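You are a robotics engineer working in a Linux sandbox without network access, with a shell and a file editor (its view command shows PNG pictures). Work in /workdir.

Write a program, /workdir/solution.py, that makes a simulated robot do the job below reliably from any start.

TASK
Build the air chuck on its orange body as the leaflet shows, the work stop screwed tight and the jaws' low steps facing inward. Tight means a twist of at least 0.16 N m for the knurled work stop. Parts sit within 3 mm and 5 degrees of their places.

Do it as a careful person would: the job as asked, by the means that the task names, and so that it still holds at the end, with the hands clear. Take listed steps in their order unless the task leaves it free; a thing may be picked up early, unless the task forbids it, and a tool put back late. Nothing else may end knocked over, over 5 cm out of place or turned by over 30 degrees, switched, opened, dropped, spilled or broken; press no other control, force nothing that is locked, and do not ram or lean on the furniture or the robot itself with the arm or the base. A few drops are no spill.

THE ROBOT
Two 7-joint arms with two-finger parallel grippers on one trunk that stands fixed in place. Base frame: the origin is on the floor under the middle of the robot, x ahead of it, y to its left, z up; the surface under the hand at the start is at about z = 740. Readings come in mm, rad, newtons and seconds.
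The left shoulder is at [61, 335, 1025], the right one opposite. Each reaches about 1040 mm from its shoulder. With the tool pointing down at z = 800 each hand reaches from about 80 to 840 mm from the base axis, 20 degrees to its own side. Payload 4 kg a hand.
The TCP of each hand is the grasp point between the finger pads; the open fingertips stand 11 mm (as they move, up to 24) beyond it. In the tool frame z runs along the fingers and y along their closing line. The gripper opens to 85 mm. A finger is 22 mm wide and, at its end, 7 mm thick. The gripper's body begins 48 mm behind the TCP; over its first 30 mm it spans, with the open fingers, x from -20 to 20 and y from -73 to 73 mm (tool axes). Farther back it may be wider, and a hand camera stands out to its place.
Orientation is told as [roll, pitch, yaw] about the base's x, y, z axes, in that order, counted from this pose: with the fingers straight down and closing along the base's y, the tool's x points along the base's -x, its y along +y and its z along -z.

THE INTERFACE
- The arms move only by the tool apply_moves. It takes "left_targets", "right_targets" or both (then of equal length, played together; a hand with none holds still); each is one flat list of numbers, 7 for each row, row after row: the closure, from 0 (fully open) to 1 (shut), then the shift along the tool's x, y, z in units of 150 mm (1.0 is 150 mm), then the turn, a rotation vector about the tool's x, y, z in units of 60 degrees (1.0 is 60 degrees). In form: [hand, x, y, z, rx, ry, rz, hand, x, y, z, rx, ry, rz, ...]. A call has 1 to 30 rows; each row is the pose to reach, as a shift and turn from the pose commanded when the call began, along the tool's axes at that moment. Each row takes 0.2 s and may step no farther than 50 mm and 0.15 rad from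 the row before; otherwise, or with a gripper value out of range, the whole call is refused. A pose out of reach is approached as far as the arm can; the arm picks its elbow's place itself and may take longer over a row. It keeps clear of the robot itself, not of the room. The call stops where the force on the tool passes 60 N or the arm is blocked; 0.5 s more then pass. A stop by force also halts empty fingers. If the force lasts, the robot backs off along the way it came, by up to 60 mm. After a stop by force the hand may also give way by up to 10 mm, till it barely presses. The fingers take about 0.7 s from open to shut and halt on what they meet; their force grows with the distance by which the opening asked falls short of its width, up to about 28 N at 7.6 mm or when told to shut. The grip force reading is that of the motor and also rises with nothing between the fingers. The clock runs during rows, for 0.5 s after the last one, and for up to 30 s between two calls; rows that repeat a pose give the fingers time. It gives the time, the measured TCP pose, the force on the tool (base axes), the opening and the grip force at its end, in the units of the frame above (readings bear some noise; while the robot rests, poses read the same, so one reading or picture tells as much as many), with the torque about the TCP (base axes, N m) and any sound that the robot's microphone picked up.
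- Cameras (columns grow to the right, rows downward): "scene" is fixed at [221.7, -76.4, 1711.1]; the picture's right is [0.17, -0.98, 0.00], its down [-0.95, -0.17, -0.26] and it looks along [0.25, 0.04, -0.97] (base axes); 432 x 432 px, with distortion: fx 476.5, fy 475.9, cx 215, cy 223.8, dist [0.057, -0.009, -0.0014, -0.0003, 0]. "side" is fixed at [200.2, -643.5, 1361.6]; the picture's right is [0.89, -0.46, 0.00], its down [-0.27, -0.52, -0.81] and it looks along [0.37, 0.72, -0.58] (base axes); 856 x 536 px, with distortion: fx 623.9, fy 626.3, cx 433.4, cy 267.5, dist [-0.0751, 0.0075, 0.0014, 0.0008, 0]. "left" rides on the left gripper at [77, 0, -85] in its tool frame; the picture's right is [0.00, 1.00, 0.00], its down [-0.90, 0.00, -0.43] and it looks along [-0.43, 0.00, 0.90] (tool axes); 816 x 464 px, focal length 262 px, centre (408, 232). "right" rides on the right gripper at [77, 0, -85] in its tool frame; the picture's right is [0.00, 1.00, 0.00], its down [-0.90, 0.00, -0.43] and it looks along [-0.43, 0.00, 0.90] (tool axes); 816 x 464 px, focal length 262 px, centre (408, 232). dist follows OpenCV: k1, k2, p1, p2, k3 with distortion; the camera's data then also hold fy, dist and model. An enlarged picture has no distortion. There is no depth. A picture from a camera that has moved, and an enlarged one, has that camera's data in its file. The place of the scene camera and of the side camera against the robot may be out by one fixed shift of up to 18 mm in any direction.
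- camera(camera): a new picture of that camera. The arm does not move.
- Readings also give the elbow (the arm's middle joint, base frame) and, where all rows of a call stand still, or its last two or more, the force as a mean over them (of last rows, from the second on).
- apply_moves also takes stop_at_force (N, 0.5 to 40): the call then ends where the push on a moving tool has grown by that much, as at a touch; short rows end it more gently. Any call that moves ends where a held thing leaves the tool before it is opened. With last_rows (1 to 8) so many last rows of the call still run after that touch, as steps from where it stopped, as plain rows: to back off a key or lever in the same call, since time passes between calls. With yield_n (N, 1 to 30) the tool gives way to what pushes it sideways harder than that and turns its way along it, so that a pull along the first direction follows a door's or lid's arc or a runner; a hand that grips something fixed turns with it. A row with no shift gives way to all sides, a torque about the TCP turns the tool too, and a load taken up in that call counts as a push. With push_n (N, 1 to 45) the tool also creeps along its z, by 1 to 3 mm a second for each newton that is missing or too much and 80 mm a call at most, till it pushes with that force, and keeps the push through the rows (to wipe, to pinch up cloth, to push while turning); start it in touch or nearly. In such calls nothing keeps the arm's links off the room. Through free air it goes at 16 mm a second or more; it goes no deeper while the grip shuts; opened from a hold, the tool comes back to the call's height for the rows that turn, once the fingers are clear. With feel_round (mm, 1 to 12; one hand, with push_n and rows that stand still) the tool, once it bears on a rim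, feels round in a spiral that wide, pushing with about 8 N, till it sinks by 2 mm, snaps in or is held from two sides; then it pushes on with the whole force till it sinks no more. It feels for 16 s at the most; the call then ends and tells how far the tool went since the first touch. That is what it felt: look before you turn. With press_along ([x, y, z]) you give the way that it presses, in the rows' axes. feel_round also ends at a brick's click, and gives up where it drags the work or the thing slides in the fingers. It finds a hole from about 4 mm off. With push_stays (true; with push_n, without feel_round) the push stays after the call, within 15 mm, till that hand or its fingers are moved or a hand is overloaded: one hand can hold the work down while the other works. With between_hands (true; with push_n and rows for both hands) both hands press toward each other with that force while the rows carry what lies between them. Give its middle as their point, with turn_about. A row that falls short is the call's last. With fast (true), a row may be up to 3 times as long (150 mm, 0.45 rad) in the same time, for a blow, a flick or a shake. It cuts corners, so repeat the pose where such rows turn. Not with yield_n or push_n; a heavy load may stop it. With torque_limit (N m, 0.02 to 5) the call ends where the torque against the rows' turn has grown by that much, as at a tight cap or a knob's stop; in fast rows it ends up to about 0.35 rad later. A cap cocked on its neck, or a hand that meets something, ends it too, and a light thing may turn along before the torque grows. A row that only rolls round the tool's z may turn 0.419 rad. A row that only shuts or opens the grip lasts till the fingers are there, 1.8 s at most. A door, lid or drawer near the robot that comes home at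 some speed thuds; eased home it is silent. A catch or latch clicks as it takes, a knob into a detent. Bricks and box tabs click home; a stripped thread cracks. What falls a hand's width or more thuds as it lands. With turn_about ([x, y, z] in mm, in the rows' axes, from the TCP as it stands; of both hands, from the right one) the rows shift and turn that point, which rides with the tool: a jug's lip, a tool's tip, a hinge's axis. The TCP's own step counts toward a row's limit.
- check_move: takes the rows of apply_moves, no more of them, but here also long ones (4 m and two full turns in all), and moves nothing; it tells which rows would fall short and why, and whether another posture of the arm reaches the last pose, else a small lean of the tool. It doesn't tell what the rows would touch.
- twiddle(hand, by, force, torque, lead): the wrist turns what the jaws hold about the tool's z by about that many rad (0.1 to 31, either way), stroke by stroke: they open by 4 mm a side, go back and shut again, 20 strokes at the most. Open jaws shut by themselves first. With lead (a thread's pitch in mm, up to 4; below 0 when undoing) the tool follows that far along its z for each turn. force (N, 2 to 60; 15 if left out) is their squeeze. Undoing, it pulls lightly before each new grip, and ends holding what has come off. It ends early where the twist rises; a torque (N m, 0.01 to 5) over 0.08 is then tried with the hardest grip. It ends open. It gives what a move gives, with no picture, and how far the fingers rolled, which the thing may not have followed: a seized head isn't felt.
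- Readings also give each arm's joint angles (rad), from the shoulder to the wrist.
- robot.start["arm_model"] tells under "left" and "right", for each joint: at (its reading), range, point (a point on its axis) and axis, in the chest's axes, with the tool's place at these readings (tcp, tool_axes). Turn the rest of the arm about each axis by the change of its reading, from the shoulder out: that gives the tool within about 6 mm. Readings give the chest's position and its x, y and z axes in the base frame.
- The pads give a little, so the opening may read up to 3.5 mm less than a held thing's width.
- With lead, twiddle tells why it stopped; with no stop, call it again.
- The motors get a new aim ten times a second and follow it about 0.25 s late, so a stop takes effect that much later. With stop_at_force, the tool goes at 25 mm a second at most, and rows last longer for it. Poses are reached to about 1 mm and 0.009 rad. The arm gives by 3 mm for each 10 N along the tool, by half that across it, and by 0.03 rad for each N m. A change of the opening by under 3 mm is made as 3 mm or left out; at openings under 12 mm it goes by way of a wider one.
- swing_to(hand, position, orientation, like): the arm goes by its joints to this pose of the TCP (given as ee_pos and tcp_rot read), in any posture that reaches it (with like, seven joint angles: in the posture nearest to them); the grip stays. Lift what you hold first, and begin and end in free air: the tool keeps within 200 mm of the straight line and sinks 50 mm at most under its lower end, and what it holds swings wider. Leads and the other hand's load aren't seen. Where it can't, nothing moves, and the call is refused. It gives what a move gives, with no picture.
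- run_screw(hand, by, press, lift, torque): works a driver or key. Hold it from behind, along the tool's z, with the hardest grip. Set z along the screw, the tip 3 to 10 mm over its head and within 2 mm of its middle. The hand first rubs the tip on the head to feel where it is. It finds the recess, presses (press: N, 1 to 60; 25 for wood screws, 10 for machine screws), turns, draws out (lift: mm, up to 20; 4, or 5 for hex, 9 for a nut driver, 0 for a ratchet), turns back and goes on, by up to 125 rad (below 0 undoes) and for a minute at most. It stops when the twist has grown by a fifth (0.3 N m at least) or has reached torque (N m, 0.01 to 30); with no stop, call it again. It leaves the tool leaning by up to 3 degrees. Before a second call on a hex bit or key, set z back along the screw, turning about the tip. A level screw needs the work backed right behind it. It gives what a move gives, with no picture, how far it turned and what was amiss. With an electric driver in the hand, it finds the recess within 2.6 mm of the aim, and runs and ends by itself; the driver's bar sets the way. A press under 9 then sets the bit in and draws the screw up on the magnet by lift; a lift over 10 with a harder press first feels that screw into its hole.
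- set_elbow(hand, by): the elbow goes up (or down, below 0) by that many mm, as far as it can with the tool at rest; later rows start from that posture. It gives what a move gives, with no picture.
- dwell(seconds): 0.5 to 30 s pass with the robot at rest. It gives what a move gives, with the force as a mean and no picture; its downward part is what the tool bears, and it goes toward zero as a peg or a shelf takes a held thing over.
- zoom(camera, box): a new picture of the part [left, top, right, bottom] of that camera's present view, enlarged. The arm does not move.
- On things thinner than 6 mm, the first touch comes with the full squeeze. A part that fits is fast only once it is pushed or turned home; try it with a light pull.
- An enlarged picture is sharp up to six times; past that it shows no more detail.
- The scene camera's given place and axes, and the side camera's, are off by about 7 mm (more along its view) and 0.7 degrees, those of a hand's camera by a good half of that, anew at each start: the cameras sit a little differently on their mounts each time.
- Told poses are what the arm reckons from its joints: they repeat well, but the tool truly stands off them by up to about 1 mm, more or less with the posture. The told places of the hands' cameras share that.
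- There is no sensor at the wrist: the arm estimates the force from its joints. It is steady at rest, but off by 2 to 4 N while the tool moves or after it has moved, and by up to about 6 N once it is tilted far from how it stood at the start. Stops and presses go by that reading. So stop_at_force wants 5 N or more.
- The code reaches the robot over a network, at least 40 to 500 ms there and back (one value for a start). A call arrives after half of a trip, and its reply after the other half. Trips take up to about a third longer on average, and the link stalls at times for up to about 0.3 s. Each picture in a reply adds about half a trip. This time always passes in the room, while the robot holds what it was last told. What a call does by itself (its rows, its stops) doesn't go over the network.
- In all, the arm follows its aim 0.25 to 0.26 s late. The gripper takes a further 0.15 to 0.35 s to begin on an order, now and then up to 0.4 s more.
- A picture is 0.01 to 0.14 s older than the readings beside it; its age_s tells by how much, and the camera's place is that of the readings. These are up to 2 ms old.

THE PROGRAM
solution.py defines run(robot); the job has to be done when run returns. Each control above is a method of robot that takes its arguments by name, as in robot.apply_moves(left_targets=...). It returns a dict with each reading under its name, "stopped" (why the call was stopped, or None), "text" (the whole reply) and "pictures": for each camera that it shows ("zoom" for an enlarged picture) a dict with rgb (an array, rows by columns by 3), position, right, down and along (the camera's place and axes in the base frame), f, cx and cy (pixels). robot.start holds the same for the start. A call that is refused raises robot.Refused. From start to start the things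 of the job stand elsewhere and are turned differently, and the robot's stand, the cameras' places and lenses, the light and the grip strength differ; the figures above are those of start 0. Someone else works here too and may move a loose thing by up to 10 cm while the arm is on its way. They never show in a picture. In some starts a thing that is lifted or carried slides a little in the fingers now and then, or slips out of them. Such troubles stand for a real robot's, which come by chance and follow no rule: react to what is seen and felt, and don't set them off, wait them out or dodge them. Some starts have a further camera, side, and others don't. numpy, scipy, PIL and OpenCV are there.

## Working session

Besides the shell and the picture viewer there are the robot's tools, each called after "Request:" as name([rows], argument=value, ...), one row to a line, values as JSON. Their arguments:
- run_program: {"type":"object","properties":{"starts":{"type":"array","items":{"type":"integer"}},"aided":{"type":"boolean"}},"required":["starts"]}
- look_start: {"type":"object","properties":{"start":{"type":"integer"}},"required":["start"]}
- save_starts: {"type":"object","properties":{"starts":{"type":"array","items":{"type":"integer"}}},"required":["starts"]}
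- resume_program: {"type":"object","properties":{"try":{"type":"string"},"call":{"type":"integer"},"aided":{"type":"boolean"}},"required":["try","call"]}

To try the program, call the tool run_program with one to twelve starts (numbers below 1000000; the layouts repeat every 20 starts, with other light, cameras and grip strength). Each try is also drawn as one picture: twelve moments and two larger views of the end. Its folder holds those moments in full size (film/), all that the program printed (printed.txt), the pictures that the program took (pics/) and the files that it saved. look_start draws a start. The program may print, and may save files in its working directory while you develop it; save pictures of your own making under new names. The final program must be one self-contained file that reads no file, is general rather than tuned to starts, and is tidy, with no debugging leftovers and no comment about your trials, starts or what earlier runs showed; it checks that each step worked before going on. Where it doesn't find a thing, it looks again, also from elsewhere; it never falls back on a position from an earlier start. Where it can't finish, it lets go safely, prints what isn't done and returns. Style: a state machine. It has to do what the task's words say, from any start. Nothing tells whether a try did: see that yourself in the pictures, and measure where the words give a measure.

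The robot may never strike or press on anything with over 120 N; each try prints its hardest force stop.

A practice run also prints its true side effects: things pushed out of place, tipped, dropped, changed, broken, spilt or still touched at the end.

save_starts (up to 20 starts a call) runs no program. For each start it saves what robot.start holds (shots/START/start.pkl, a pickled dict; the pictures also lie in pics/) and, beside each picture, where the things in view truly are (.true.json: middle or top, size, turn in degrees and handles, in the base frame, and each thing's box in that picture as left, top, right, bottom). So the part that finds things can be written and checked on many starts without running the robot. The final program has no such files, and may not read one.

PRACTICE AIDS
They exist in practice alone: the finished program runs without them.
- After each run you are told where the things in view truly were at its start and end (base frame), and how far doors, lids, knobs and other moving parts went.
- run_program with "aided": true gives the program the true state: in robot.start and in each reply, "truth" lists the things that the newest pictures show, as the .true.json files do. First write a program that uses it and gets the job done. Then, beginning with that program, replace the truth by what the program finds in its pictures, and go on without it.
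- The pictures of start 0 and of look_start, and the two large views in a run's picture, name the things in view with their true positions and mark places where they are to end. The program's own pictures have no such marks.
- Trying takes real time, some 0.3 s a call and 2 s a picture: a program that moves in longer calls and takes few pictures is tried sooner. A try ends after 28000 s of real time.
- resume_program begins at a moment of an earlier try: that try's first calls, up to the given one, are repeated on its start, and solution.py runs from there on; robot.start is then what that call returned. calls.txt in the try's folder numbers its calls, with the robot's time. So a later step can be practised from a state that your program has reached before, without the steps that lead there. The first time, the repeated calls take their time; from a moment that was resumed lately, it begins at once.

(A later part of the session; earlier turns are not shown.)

View /workdir/tmp/scenes0.png

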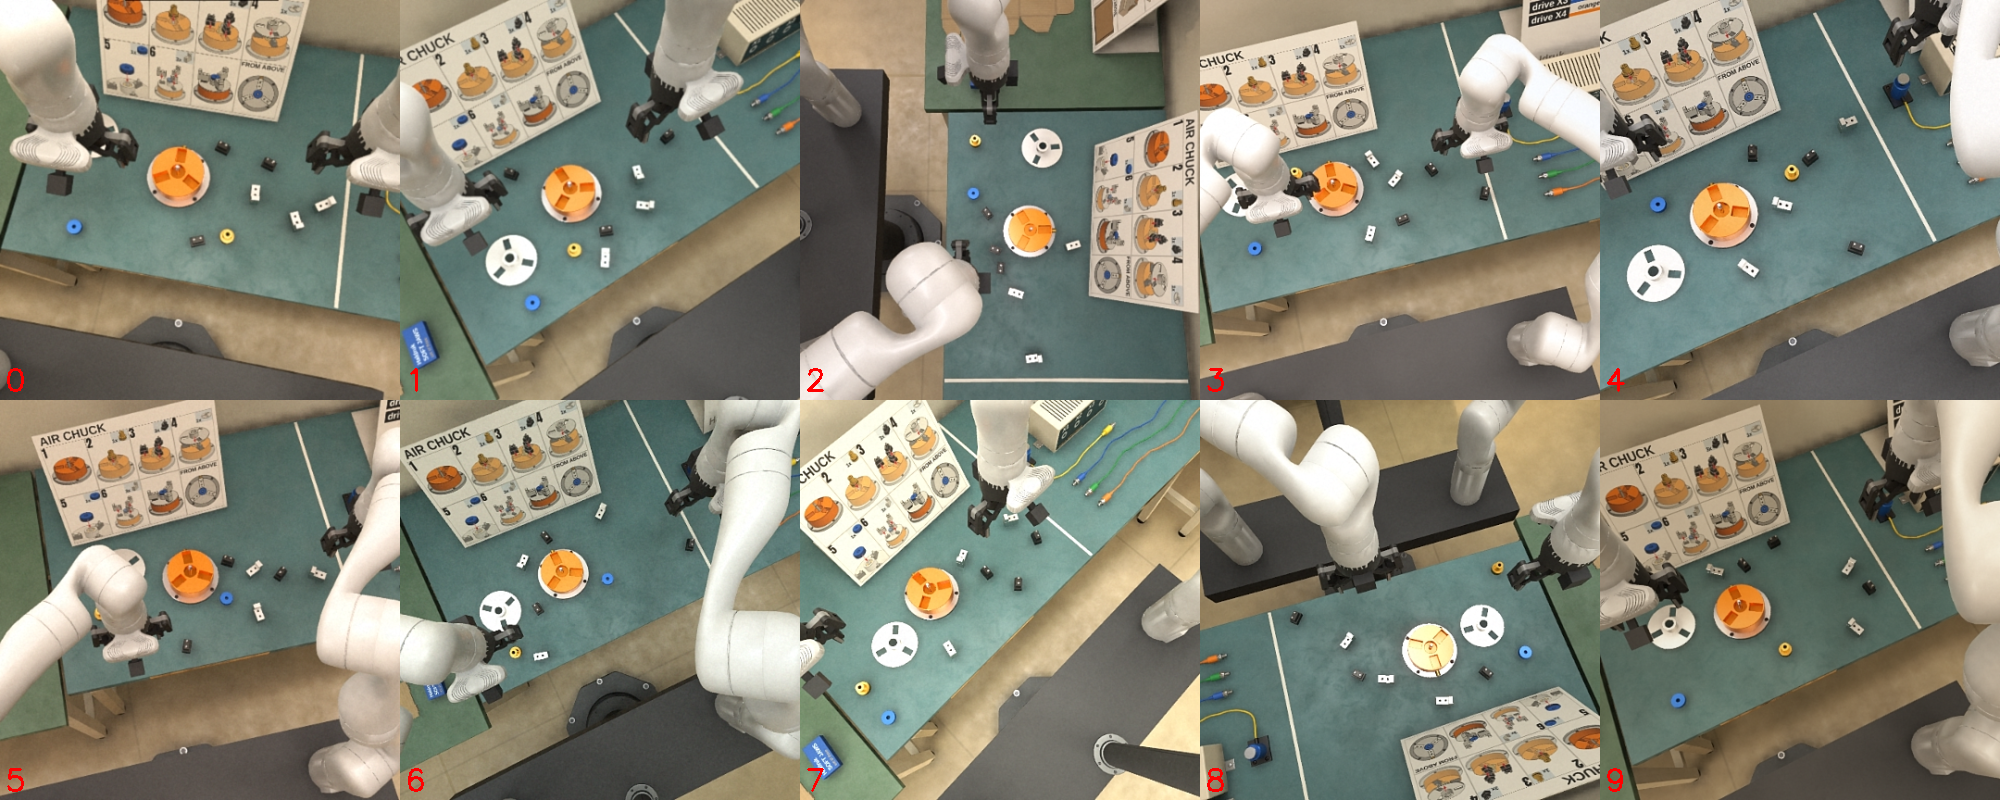

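View /workdir/tmp/scenes1.png

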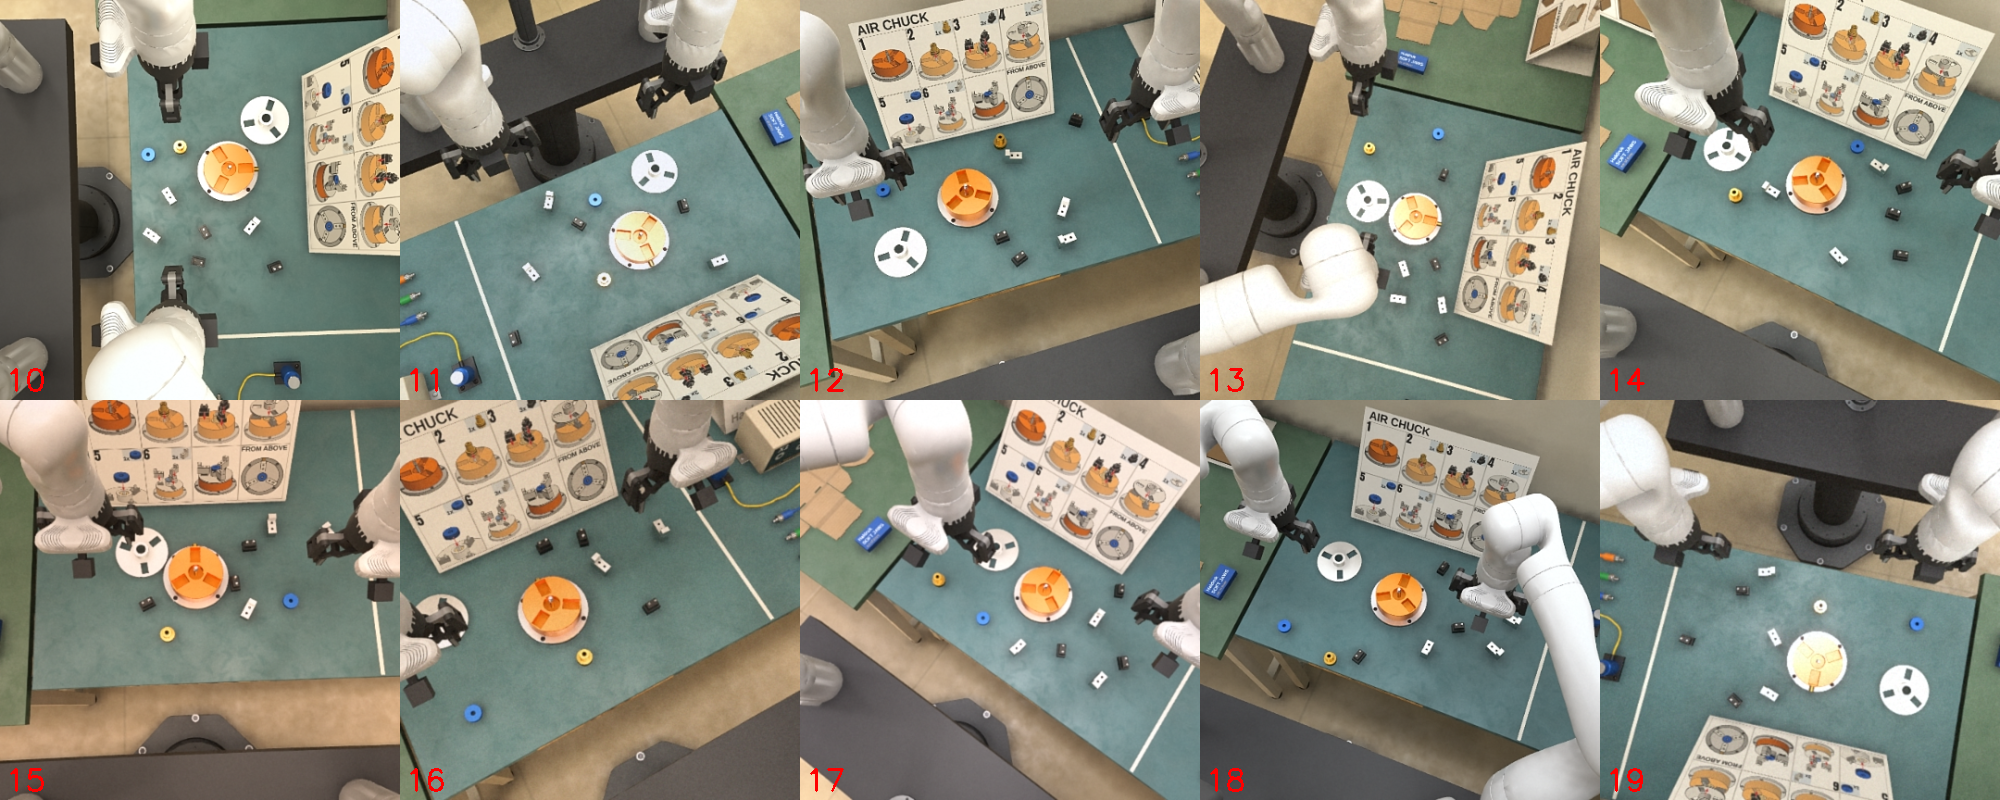

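```bash
mkdir -p /workdir/dev; cd /workdir; cat > dev/base.py <<'EOF'
import numpy as np, cv2, pickle
from scipy.spatial.transform import Rotation as Rot
R0=np.diag([-1.,1,-1])
def rpy2R(r): return Rot.from_euler('xyz',r).as_matrix()@R0
def R2rpy(R): return Rot.from_matrix(R@R0).as_euler('xyz')
def down(yaw,pitch=0,roll=0): return rpy2R([roll,pitch,yaw])
class Arm:
    def __init__(s,robot,hand):
        s.r=robot; s.h=hand; s.last=robot.start
        s.p=np.array(robot.start[hand+'_ee_pos']); s.R=rpy2R(robot.start[hand+'_tcp_rot'])
        s.g=1-min(85,robot.start[hand+'_grip_width'])/85
    def meas(s): return np.array(s.last[s.h+'_ee_pos']), rpy2R(s.last[s.h+'_tcp_rot'])
    def sync(s): s.p,s.R=s.meas()
    def row(s,p,R,g):
        return [float(np.clip(g,0,1))]+list(s.R.T@(np.array(p)-s.p)/150)+list(Rot.from_matrix(s.R.T@R).as_rotvec()/(np.pi/3))
    def go(s,p=None,R=None,g=None,step=40,rstep=0.14,hold=0,**kw):
        p=s.p if p is None else np.array(p,float); R=s.R if R is None else R; g=s.g if g is None else g
        rv=Rot.from_matrix(s.R.T@R).as_rotvec()
        n=int(max(1,np.ceil(np.linalg.norm(p-s.p)/step),np.ceil(np.linalg.norm(rv)/rstep)))
        P=[(s.p+(p-s.p)*i/n, s.R@Rot.from_rotvec(rv*i/n).as_matrix()) for i in range(1,n+1)]+[(p,R)]*hold
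        while P:
            c,P=P[:30],P[30:]
            rows=sum([s.row(a,b,g) for a,b in c],[])
            s.last=s.r.apply_moves(**{s.h+'_targets':[float(x) for x in rows]},**kw)
            s.p,s.R=c[-1]; s.g=g
            if s.last['stopped']:
                s.sync(); break
        return s.last
    def show(s,tag=''):
        l=s.last; h=s.h
        print(tag,'t',l['clock'],'cmd',np.round(s.p,1),np.round(R2rpy(s.R),3),'pos',l[h+'_ee_pos'],l[h+'_tcp_rot'],'F',l[h+'_ft_force'],'M',l[h+'_moment'],'w',l[h+'_grip_width'],l[h+'_grip_force'],'q',l[h+'_joint angles'],'stop',l['stopped'])
def proj(pic,P):
    d=np.array(P,float)-pic['position']; z=d@pic['along']
    return np.stack([pic['cx']+pic['f']*(d@pic['right'])/z, pic['cy']+pic.get('fy',pic['f'])*(d@pic['down'])/z],-1)
EOF
cat dev/base.py > solution.py; cat >> solution.py <<'EOF'
def run(robot):
    L=Arm(robot,'left')
    L.go([560,37,1000],down(0,-0.45)); L.show()
    print(L.last['text']); print(L.last.keys(), L.last.get('pictures',{}).keys())
    r=robot.camera(camera='left'); print(r['text']); print(r.keys())
    p=r['pictures']['left']
    print({k:v for k,v in p.items() if k!='rgb'})
    for y in (190,90,-10,-110):
        L.go([600,y,1030],down(0,-0.3)); L.show()
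        p=robot.camera(camera='left')['pictures']['left']
        for c in ([840,y,925],[760,y,810]):
            u=proj(p,c)
            r=robot.zoom(camera='left',box=[int(u[0]-70),int(u[1]-60),int(u[0]+70),int(u[1]+60)])
            z=r['pictures']['zoom']; print(r['text'],r['clock'],z['rgb'].shape,{k:v for k,v in z.items() if k!='rgb'})
EOF
```

```text
(no output)
```

Request:
run_program(starts=[0], aided=true)

```text
start 0: the program crashed; ended at 4 s after 5 calls; force stops 0; side effects: none; picture: runs/002_start0/film.png
truly, at the start (base frame, mm): chuck piston middle [417.0, -101.0, 759.0], turned -8.0 degrees; chuck cover middle [602.0, 246.0, 752.0], turned -31.0 degrees; master jaw middle [601.0, -169.0, 759.0], turned 72.0 degrees; stepped top jaw middle [522.0, -147.0, 760.0], turned -177.0 degrees; master jaw middle [396.0, -39.0, 759.0], turned 113.0 degrees; stepped top jaw middle [477.0, -244.0, 760.0], turned -156.0 degrees; master jaw middle [622.0, -58.0, 759.0], turned -107.0 degrees; stepped top jaw middle [525.0, -301.0, 760.0], turned -57.0 degrees; knurled work stop middle [378.0, 233.0, 747.0], turned -164.0 degrees; blue plug middle [491.0, -507.0, 748.0], turned 0.0 degrees; green plug middle [443.0, -507.0, 748.0], turned 0.0 degrees; orange plug middle [395.0, -507.0, 748.0], turned 0.0 degrees; air chuck leaflet middle [808.0, 37.0, 873.0], turned -89.0 degrees
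truly, at the end (base frame, mm): chuck piston middle [417.0, -101.0, 759.0], turned -8.0 degrees; chuck cover middle [602.0, 246.0, 752.0], turned -31.0 degrees; master jaw middle [601.0, -169.0, 759.0], turned 72.0 degrees; stepped top jaw middle [522.0, -147.0, 760.0], turned -177.0 degrees; master jaw middle [396.0, -39.0, 759.0], turned 113.0 degrees; stepped top jaw middle [477.0, -244.0, 760.0], turned -156.0 degrees; master jaw middle [622.0, -58.0, 759.0], turned -107.0 degrees; stepped top jaw middle [525.0, -301.0, 760.0], turned -57.0 degrees; knurled work stop middle [378.0, 233.0, 747.0], turned -164.0 degrees; air chuck leaflet middle [808.0, 37.0, 873.0], turned -89.0 degrees; blue plug middle [491.0, -507.0, 748.0], turned 0.0 degrees; green plug middle [443.0, -507.0, 748.0], turned 0.0 degrees; orange plug middle [395.0, -507.0, 748.0], turned 0.0 degrees; soft jaw pack middle [415.0, 472.0, 750.0], turned -4.0 degrees
 t 1.8 cmd [ 560.   37. 1000.] [ 0.   -0.45 -0.  ] pos [559.0, 35.3, 999.1] [0.005, -0.449, -0.005] F [-2.7, 0.9, -2.5] M [-0.15, -0.43, -0.15] w 85.2 0.1 q [0.419, 0.482, -0.396, 1.527, 0.62, 0.913, 2.079] stop None
clock: 1.8
left_ee_pos: [559.0, 35.3, 999.1]
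left_tcp_rot: [0.005, -0.449, -0.005]
left_ft_force: [-2.7, 0.9, -2.5]
left_moment: [-0.15, -0.43, -0.15]
left_grip_width: 85.2
left_grip_force: 0.1
left_joint angles: [0.419, 0.482, -0.396, 1.527, 0.62, 0.913, 2.079]
left_elbow: [238.0, 257.2, 1398.8]
right_ee_pos: [480.8, -252.8, 1080.9]
right_tcp_rot: [0.0, -0.002, 0.002]
right_ft_force: [0.2, -0.3, 0.3]
right_moment: [-0.01, 0.04, -0.03]
right_grip_width: 85.2
right_grip_force: 0.1
right_joint angles: [-0.532, 0.508, -1.185, 1.393, 0.469, 1.545, 2.527]
right_elbow: [227.1, -439.1, 1395.1]
left joints allow a turn about the tool's z of: [1.222, -6.283]
chest position: [0.1, 0.1, 1025.0]
chest axes: [[1.0, 0.0, 0.0], [0.0, 1.0, 0.0001], [0.0, -0.0001, 1.0]]
dict_keys(['stopped', 'text', 'clock', 'left_ee_pos', 'left_tcp_rot', 'left_ft_force', 'left_moment', 'left_grip_width', 'left_grip_force', 'left_joint angles', 'left_elbow', 'right_ee_pos', 'right_tcp_rot', 'right_ft_force', 'right_moment', 'right_grip_width', 'right_grip_force', 'right_joint angles', 'right_elbow', "left joints allow a turn about the tool's z of", 'chest position', 'chest axes', 'truth', 'pictures']) dict_keys([])
taken
dict_keys(['stopped', 'text', 'taken', 'truth', 'pictures'])
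{'position': array([ 452.3,   35.8, 1043.2]), 'right': array([0.0055, 1.    , 0.0013]), 'down': array([ 0.6278, -0.0045,  0.7784]), 'along': array([ 0.7784, -0.0035, -0.6278]), 'f': 262.3, 'cx': 408.0, 'cy': 232.0, 'age_s': 0.021}
 t 3.5 cmd [ 600.  190. 1030.] [ 0.  -0.3  0. ] pos [599.6, 189.0, 1030.8] [0.0, -0.304, -0.004] F [-1.7, 1.0, -3.4] M [-0.14, -0.46, -0.02] w 85.2 0.1 q [-0.016, 0.454, -0.496, 1.426, 0.379, 1.052, 2.592] stop None
Traceback (most recent call last):
  File "solution.py", line 48, in run
    z=r['pictures']['zoom']; print(r['text'],r['clock'],z['rgb'].shape,{k:v for k,v in z.items() if k!='rgb'})
                                             ~^^^^^^^^^
KeyError: 'clock'
```

```bash
cd /workdir; sed -i "s/r\['text'\],r\['clock'\],/r['text'],/" solution.py; sed -i "s/^    print(L.last\['text'\]).*//" solution.py
```

```text
(no output)
```

Request:
run_program(starts=[0])

```text
start 0: the program ran to its end; ended at 10 s after 18 calls; force stops 0; side effects: none; picture: runs/003_start0/film.png
truly, at the start (base frame, mm): chuck piston middle [417.0, -101.0, 759.0], turned -8.0 degrees; chuck cover middle [602.0, 246.0, 752.0], turned -31.0 degrees; master jaw middle [601.0, -169.0, 759.0], turned 72.0 degrees; stepped top jaw middle [522.0, -147.0, 760.0], turned -177.0 degrees; master jaw middle [396.0, -39.0, 759.0], turned 113.0 degrees; stepped top jaw middle [477.0, -244.0, 760.0], turned -156.0 degrees; master jaw middle [622.0, -58.0, 759.0], turned -107.0 degrees; stepped top jaw middle [525.0, -301.0, 760.0], turned -57.0 degrees; knurled work stop middle [378.0, 233.0, 747.0], turned -164.0 degrees; blue plug middle [491.0, -507.0, 748.0], turned 0.0 degrees; green plug middle [443.0, -507.0, 748.0], turned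 0.0 degrees; orange plug middle [395.0, -507.0, 748.0], turned 0.0 degrees; air chuck leaflet middle [808.0, 37.0, 873.0], turned -89.0 degrees
truly, at the end (base frame, mm): chuck piston middle [417.0, -101.0, 759.0], turned -8.0 degrees; chuck cover middle [602.0, 246.0, 752.0], turned -31.0 degrees; master jaw middle [601.0, -169.0, 759.0], turned 72.0 degrees; stepped top jaw middle [522.0, -147.0, 760.0], turned -177.0 degrees; master jaw middle [396.0, -39.0, 759.0], turned 113.0 degrees; stepped top jaw middle [477.0, -244.0, 760.0], turned -156.0 degrees; master jaw middle [622.0, -58.0, 759.0], turned -107.0 degrees; stepped top jaw middle [525.0, -301.0, 760.0], turned -57.0 degrees; knurled work stop middle [378.0, 233.0, 747.0], turned -164.0 degrees; air chuck leaflet middle [808.0, 37.0, 873.0], turned -89.0 degrees; blue plug middle [491.0, -507.0, 748.0], turned 0.0 degrees; green plug middle [443.0, -507.0, 748.0], turned 0.0 degrees; orange plug middle [395.0, -507.0, 748.0], turned 0.0 degrees
ng': array([ 0.6787, -0.0017, -0.7344]), 'f': 1014.1, 'cx': 408.0, 'cy': 228.1, 'age_s': 0.031}
 t 6.4 cmd [ 600.   90. 1030.] [ 0.  -0.3  0. ] pos [600.1, 89.9, 1030.1] [0.005, -0.3, 0.0] F [-1.2, 0.5, -1.8] M [-0.04, -0.25, -0.09] w 85.2 0.1 q [0.222, 0.548, -0.475, 1.274, 0.456, 1.15, 2.395] stop None
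3.87 times; it has an f, cx and cy of its own (464, 816, 3) {'position': array([ 500.7,   89.6, 1089. ]), 'right': array([0.0028, 1.    , 0.0011]), 'down': array([ 0.735 , -0.0029,  0.678 ]), 'along': array([ 0.678 , -0.0011, -0.735 ]), 'f': 1014.1, 'cx': 408.0, 'cy': -166.3, 'age_s': 0.035}
3.87 times; it has an f, cx and cy of its own (464, 816, 3) {'position': array([ 500.8,   89.6, 1088.8]), 'right': array([2.5e-03, 1.0e+00, 6.0e-04]), 'down': array([ 0.7348, -0.0023,  0.6782]), 'along': array([ 0.6782, -0.0013, -0.7348]), 'f': 1014.1, 'cx': 408.0, 'cy': 228.1, 'age_s': 0.022}
 t 8.0 cmd [ 600.  -10. 1030.] [ 0.  -0.3  0. ] pos [600.3, -10.4, 1030.0] [0.003, -0.3, -0.002] F [-1.2, 2.7, -1.8] M [-0.38, -0.28, -0.21] w 85.2 0.1 q [0.442, 0.682, -0.449, 1.035, 0.51, 1.281, 2.272] stop None
3.87 times; it has an f, cx and cy of its own (464, 816, 3) {'position': array([ 501.1,  -11.1, 1088.1]), 'right': array([3.4e-03, 1.0e+00, 5.0e-04]), 'down': array([ 0.7358, -0.0028,  0.6772]), 'along': array([ 0.6772, -0.0019, -0.7358]), 'f': 1014.1, 'cx': 404.1, 'cy': -170.1, 'age_s': 0.036}
3.87 times; it has an f, cx and cy of its own (464, 816, 3) {'position': array([ 501.1,  -10.8, 1088.2]), 'right': array([ 3.4e-03,  1.0e+00, -1.0e-04]), 'down': array([ 0.7354, -0.0024,  0.6777]), 'along': array([ 0.6777, -0.0023, -0.7354]), 'f': 1014.1, 'cx': 404.1, 'cy': 228.1, 'age_s': 0.043}
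 t 9.7 cmd [ 600. -110. 1030.] [ 0.  -0.3  0. ] pos [600.4, -110.5, 1029.9] [0.003, -0.3, 0.0] F [-2.3, 1.2, -1.4] M [-0.22, -0.32, -0.12] w 85.2 0.2 q [0.658, 0.88, -0.41, 0.639, 0.55, 1.477, 2.243] stop None
3.87 times; it has an f, cx and cy of its own (464, 816, 3) {'position': array([ 500.4, -110.9, 1087.8]), 'right': array([0.0031, 1.    , 0.001 ]), 'down': array([ 0.7361, -0.0029,  0.677 ]), 'along': array([ 0.677 , -0.0014, -0.7361]), 'f': 1014.1, 'cx': 404.1, 'cy': -170.1, 'age_s': 0.024}
3.87 times; it has an f, cx and cy of its own (464, 816, 3) {'position': array([ 500.5, -110.4, 1088.5]), 'right': array([2.7e-03, 1.0e+00, 2.0e-04]), 'down': array([ 0.7351, -0.0021,  0.678 ]), 'along': array([ 0.678 , -0.0017, -0.7351]), 'f': 1014.1, 'cx': 408.0, 'cy': 228.1, 'age_s': 0.022}
```

```bash
cd /workdir; ls runs/003_start0 runs/003_start0/pics; cat runs/003_start0/calls.txt | cut -c1-200
cat > dev/mont.py <<'EOF'
import sys,cv2,numpy as np
def mont(files,out,cols,scale=1.0,label=True):
    ims=[cv2.imread(f) if isinstance(f,str) else f for f in files]
    h=max(i.shape[0] for i in ims); w=max(i.shape[1] for i in ims)
    T=[]
    for i,f in zip(ims,files):
        t=np.zeros((h,w,3),np.uint8); t[:i.shape[0],:i.shape[1]]=i
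        if scale!=1: t=cv2.resize(t,None,fx=scale,fy=scale,interpolation=cv2.INTER_AREA if scale<1 else cv2.INTER_CUBIC)
        if label and isinstance(f,str): cv2.putText(t,f.split('/')[-1][:-4],(3,14),0,0.5,(0,255,255),1)
        T.append(t)
    while len(T)%cols: T.append(np.zeros_like(T[0]))
    cv2.imwrite(out,np.vstack([np.hstack(T[i:i+cols]) for i in range(0,len(T),cols)]))
if __name__=='__main__':
    mont(sys.argv[4:],sys.argv[1],int(sys.argv[2]),float(sys.argv[3]))
EOF
python3 dev/mont.py tmp/m.png 2 1 $(ls runs/003_start0/pics/*zoom*.png)
```

```text
runs/003_start0:
calls.txt
film
film.png
pics
printed.txt
solution.py

runs/003_start0/pics:
000_left.json
000_left.png
000_right.json
000_right.png
000_scene.json
000_scene.png
000_side.json
000_side.png
002_left.json
002_left.png
004_left.json
004_left.png
005_zoom.json
005_zoom.png
007_zoom.json
007_zoom.png
009_left.json
009_left.png
010_zoom.json
010_zoom.png
011_zoom.json
011_zoom.png
013_left.json
013_left.png
014_zoom.json
014_zoom.png
015_zoom.json
015_zoom.png
017_left.json
017_left.png
018_zoom.json
018_zoom.png
019_zoom.json
019_zoom.png
1 2.4 s apply_moves
2 2.5 s camera
3 4.8 s apply_moves
4 4.9 s camera
5 5.1 s zoom
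6 5.2 s zoom
7 6.4 s apply_moves
8 6.5 s camera
9 6.6 s zoom
10 6.8 s zoom
11 8.0 s apply_moves
12 8.1 s camera
13 8.2 s zoom
14 8.3 s zoom
15 9.7 s apply_moves
16 9.7 s camera
17 9.9 s zoom
18 10.0 s zoom
```

View /workdir/tmp/m.png

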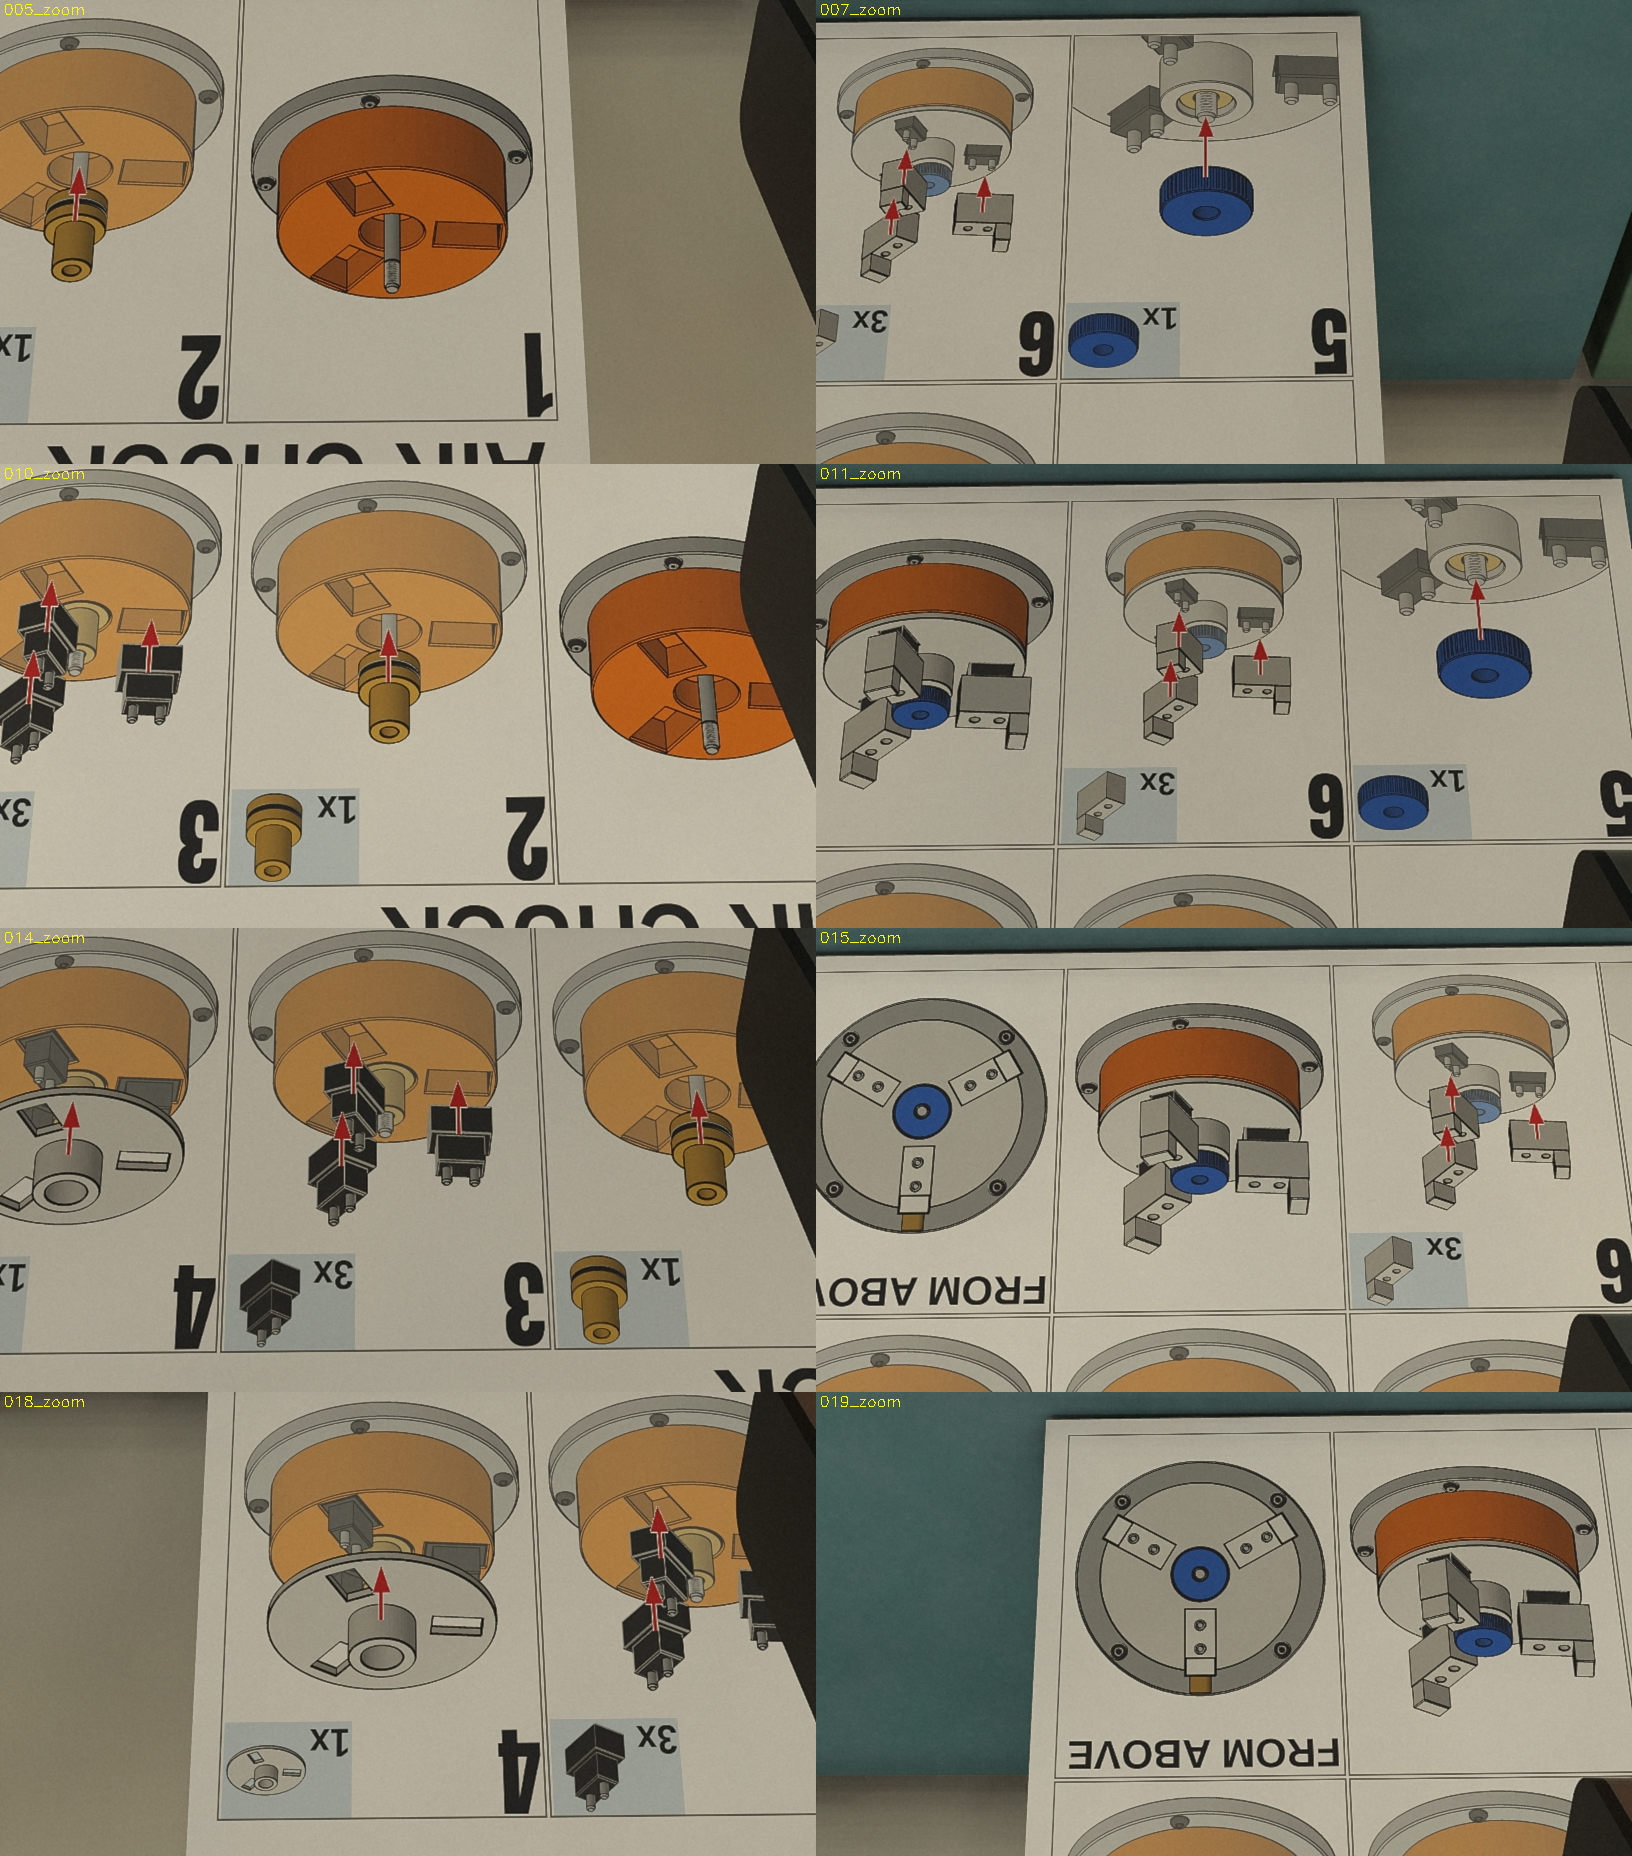

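```bash
cd /workdir; python3 - <<'EOF'
import json,numpy as np
j=json.load(open('shots/0/pics/000_left.json'))
d=np.array(j['along'])+np.array(j['right'])*(338-408)/j['f']+np.array(j['down'])*(228-232)/j['f']
p=np.array(j['position']); print(p+d*(785-p[2])/d[2])
EOF
cat dev/base.py > solution.py; cat >> solution.py <<'EOF'
CAM=np.array([77,0,-85.]); AX=np.array([-0.4315,0,0.9021])
LOG=[]
def look(robot,A,name,c,yaw,pitch,dist,rad,off=0.0):
    R=down(yaw,pitch)
    ax=Rot.from_rotvec([0,off,0]).apply(AX)
    p=np.array(c)-R@(CAM+ax*dist)
    A.go(p,R,hold=2); A.show(name)
    pic=robot.camera(camera=A.h)['pictures'][A.h]
    u=proj(pic,c); h=max(39,rad*pic['f']/((np.array(c)-pic['position'])@pic['along'])); w=h*816/464
    z=robot.zoom(camera=A.h,box=[int(u[0]-w),int(u[1]-h),int(u[0]+w),int(u[1]+h)])['pictures']['zoom']
    LOG.append(dict(name=name,hand=A.h,c=c,pic=pic,zoom=z,pos=A.last[A.h+'_ee_pos'],rot=A.last[A.h+'_tcp_rot'],q=A.last[A.h+'_joint angles']))
def run(robot):
    L=Arm(robot,'left'); Rr=Arm(robot,'right')
    views=[(0,0.2,0.25),(0,-0.45,0),(0.9,-0.3,0),(1.8,0,0),(-0.9,-0.3,0),(-1.8,0,0),(0,0,0)]
    for name,c,rad,dist in [('body',[538,48,780],62,230),('cover',[602,246,752],62,220),('stop',[378,233,747],25,210)]:
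        for y,pi,off in views:
            look(robot,L,name,c,y,pi,dist,rad,off)
    L.go([450,300,1050],down(0))
    for name,c,rad,dist in [('piston',[417,-101,759],28,210),('master',[601,-169,759],28,210),('top',[477,-244,760],28,210),('body',[538,48,780],62,230)]:
        for y,pi,off in views:
            look(robot,Rr,name,c,y,pi,dist,rad,off)
    pickle.dump(LOG,open('log.pkl','wb'))
EOF
```

```text
[534.43896287  21.97250428 785.        ]
```

Request:
run_program(starts=[0])

```text
start 0: the program crashed; ended at 135 s after 130 calls; force stops 0; side effects: none; picture: runs/004_start0/film.png
truly, at the start (base frame, mm): chuck piston middle [417.0, -101.0, 759.0], turned -8.0 degrees; chuck cover middle [602.0, 246.0, 752.0], turned -31.0 degrees; master jaw middle [601.0, -169.0, 759.0], turned 72.0 degrees; stepped top jaw middle [522.0, -147.0, 760.0], turned -177.0 degrees; master jaw middle [396.0, -39.0, 759.0], turned 113.0 degrees; stepped top jaw middle [477.0, -244.0, 760.0], turned -156.0 degrees; master jaw middle [622.0, -58.0, 759.0], turned -107.0 degrees; stepped top jaw middle [525.0, -301.0, 760.0], turned -57.0 degrees; knurled work stop middle [378.0, 233.0, 747.0], turned -164.0 degrees; blue plug middle [491.0, -507.0, 748.0], turned 0.0 degrees; green plug middle [443.0, -507.0, 748.0], turned 0.0 degrees; orange plug middle [395.0, -507.0, 748.0], turned 0.0 degrees; air chuck leaflet middle [808.0, 37.0, 873.0], turned -89.0 degrees
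truly, at the end (base frame, mm): chuck piston middle [417.0, -101.0, 759.0], turned -8.0 degrees; chuck cover middle [602.0, 246.0, 752.0], turned -31.0 degrees; master jaw middle [601.0, -169.0, 759.0], turned 72.0 degrees; stepped top jaw middle [522.0, -147.0, 760.0], turned -177.0 degrees; master jaw middle [396.0, -39.0, 759.0], turned 113.0 degrees; stepped top jaw middle [477.0, -244.0, 760.0], turned -156.0 degrees; master jaw middle [622.0, -58.0, 759.0], turned -107.0 degrees; stepped top jaw middle [525.0, -301.0, 760.0], turned -57.0 degrees; knurled work stop middle [378.0, 233.0, 747.0], turned -164.0 degrees; air chuck leaflet middle [808.0, 37.0, 873.0], turned -89.0 degrees
truly, parts that move: brown sample mailer right inner wall turns from 90 (shut) to 0 (open) degrees: 0 at the start, 0 to 0 on the way, 0 at the end; brown sample mailer right wall top turns from 90 (shut) to 0 (open) degrees: 0 at the start, 0 to 0 on the way, 0 at the end; brown sample mailer right back ear turns from 90 (shut) to 0 (open) degrees: 0 at the start, 0 to 0 on the way, 0 at the end; brown sample mailer right lid wing turns from 90 (shut) to 0 (open) degrees: 0 at the start, 0 to 0 on the way, 0 at the end; brown sample mailer right outer wall turns from 90 (shut) to 0 (open) degrees: -0 at the start, -0 to -0 on the way, -0 at the end; brown sample mailer right front ear turns from 90 (shut) to 0 (open) degrees: -0 at the start, -0 to -0 on the way, -0 at the end
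 F [-1.2, 0.5, 0.4] M [-0.14, -0.16, -0.14] w 85.2 0.2 q [-0.648, 1.555, -1.913, 1.85, 1.325, 1.59, 1.21] stop None
top t 114.1 cmd [ 419.3 -244.   848.1] [ 0.   -0.45  0.  ] pos [394.0, -136.2, 830.9] [0.26, -0.409, -0.815] F [2.6, -0.6, -1.4] M [0.06, 0.29, -0.04] w 85.2 0.1 q [0.014, 1.08, -1.422, 2.295, 1.58, 1.527, 0.101] stop None
top t 116.9 cmd [ 449.7 -278.4  855.8] [ 0.  -0.3  0.9] pos [395.1, -181.8, 829.5] [0.19, -0.456, 0.12] F [1.2, -0.6, 0.5] M [-0.14, 0.33, 0.07] w 85.2 0.0 q [-0.527, 1.079, -1.503, 2.529, 1.869, 1.11, 1.134] stop None
top t 119.8 cmd [ 480.1 -257.3  864.4] [0.  0.  1.8] pos [428.6, -188.9, 841.9] [-0.021, -0.237, 1.096] F [-0.2, 0.6, -1.4] M [-0.18, 0.07, -0.07] w 85.2 0.0 q [-0.606, 1.197, -1.625, 2.131, 1.344, 1.211, 2.695] stop None
top t 125.0 cmd [ 449.7 -209.6  855.8] [-0.  -0.3 -0.9] pos [437.5, -131.7, 845.5] [0.126, -0.091, -1.63] F [-0.8, -0.1, -0.7] M [-0.1, -0.3, -0.14] w 85.2 0.1 q [-0.126, 0.883, -1.189, 1.899, 1.094, 1.162, -0.017] stop None
top t 127.7 cmd [ 480.1 -230.7  864.4] [ 0.   0.  -1.8] pos [446.2, -168.7, 848.3] [-0.086, 0.221, -2.516] F [-0.4, 0.4, -1.2] M [0.01, 0.06, -0.24] w 85.2 0.0 q [-0.483, 0.798, -1.183, 2.059, 1.009, 0.738, -0.627] stop None
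top t 131.5 cmd [ 463.4 -244.   864.4] [0. 0. 0.] pos [424.9, -168.1, 844.9] [0.234, 0.028, -0.705] F [0.0, 0.3, -0.4] M [0.0, 0.11, -0.04] w 85.2 0.1 q [-0.546, 1.031, -1.48, 2.124, 1.267, 1.023, 0.901] stop None
body t 134.9 cmd [597.5  48.  911.4] [0.  0.2 0. ] pos [706.4, -48.3, 955.7] [0.244, 0.223, -0.656] F [-1.3, -1.3, -0.2] M [0.07, -0.35, -0.21] w 85.2 0.1 q [0.08, 1.244, -1.464, 0.459, 1.038, 1.656, 1.857] stop None
Traceback (most recent call last):
  File "solution.py", line 55, in run
    look(robot,Rr,name,c,y,pi,dist,rad,off)
    ~~~~^^^^^^^^^^^^^^^^^^^^^^^^^^^^^^^^^^^
  File "solution.py", line 44, in look
    z=robot.zoom(camera=A.h,box=[int(u[0]-w),int(u[1]-h),int(u[0]+w),int(u[1]+h)])['pictures']['zoom']
      ~~~~~~~~~~^^^^^^^^^^^^^^^^^^^^^^^^^^^^^^^^^^^^^^^^^^^^^^^^^^^^^^^^^^^^^^^^^^
Refused: -56 is not a number from 0 to 464
```

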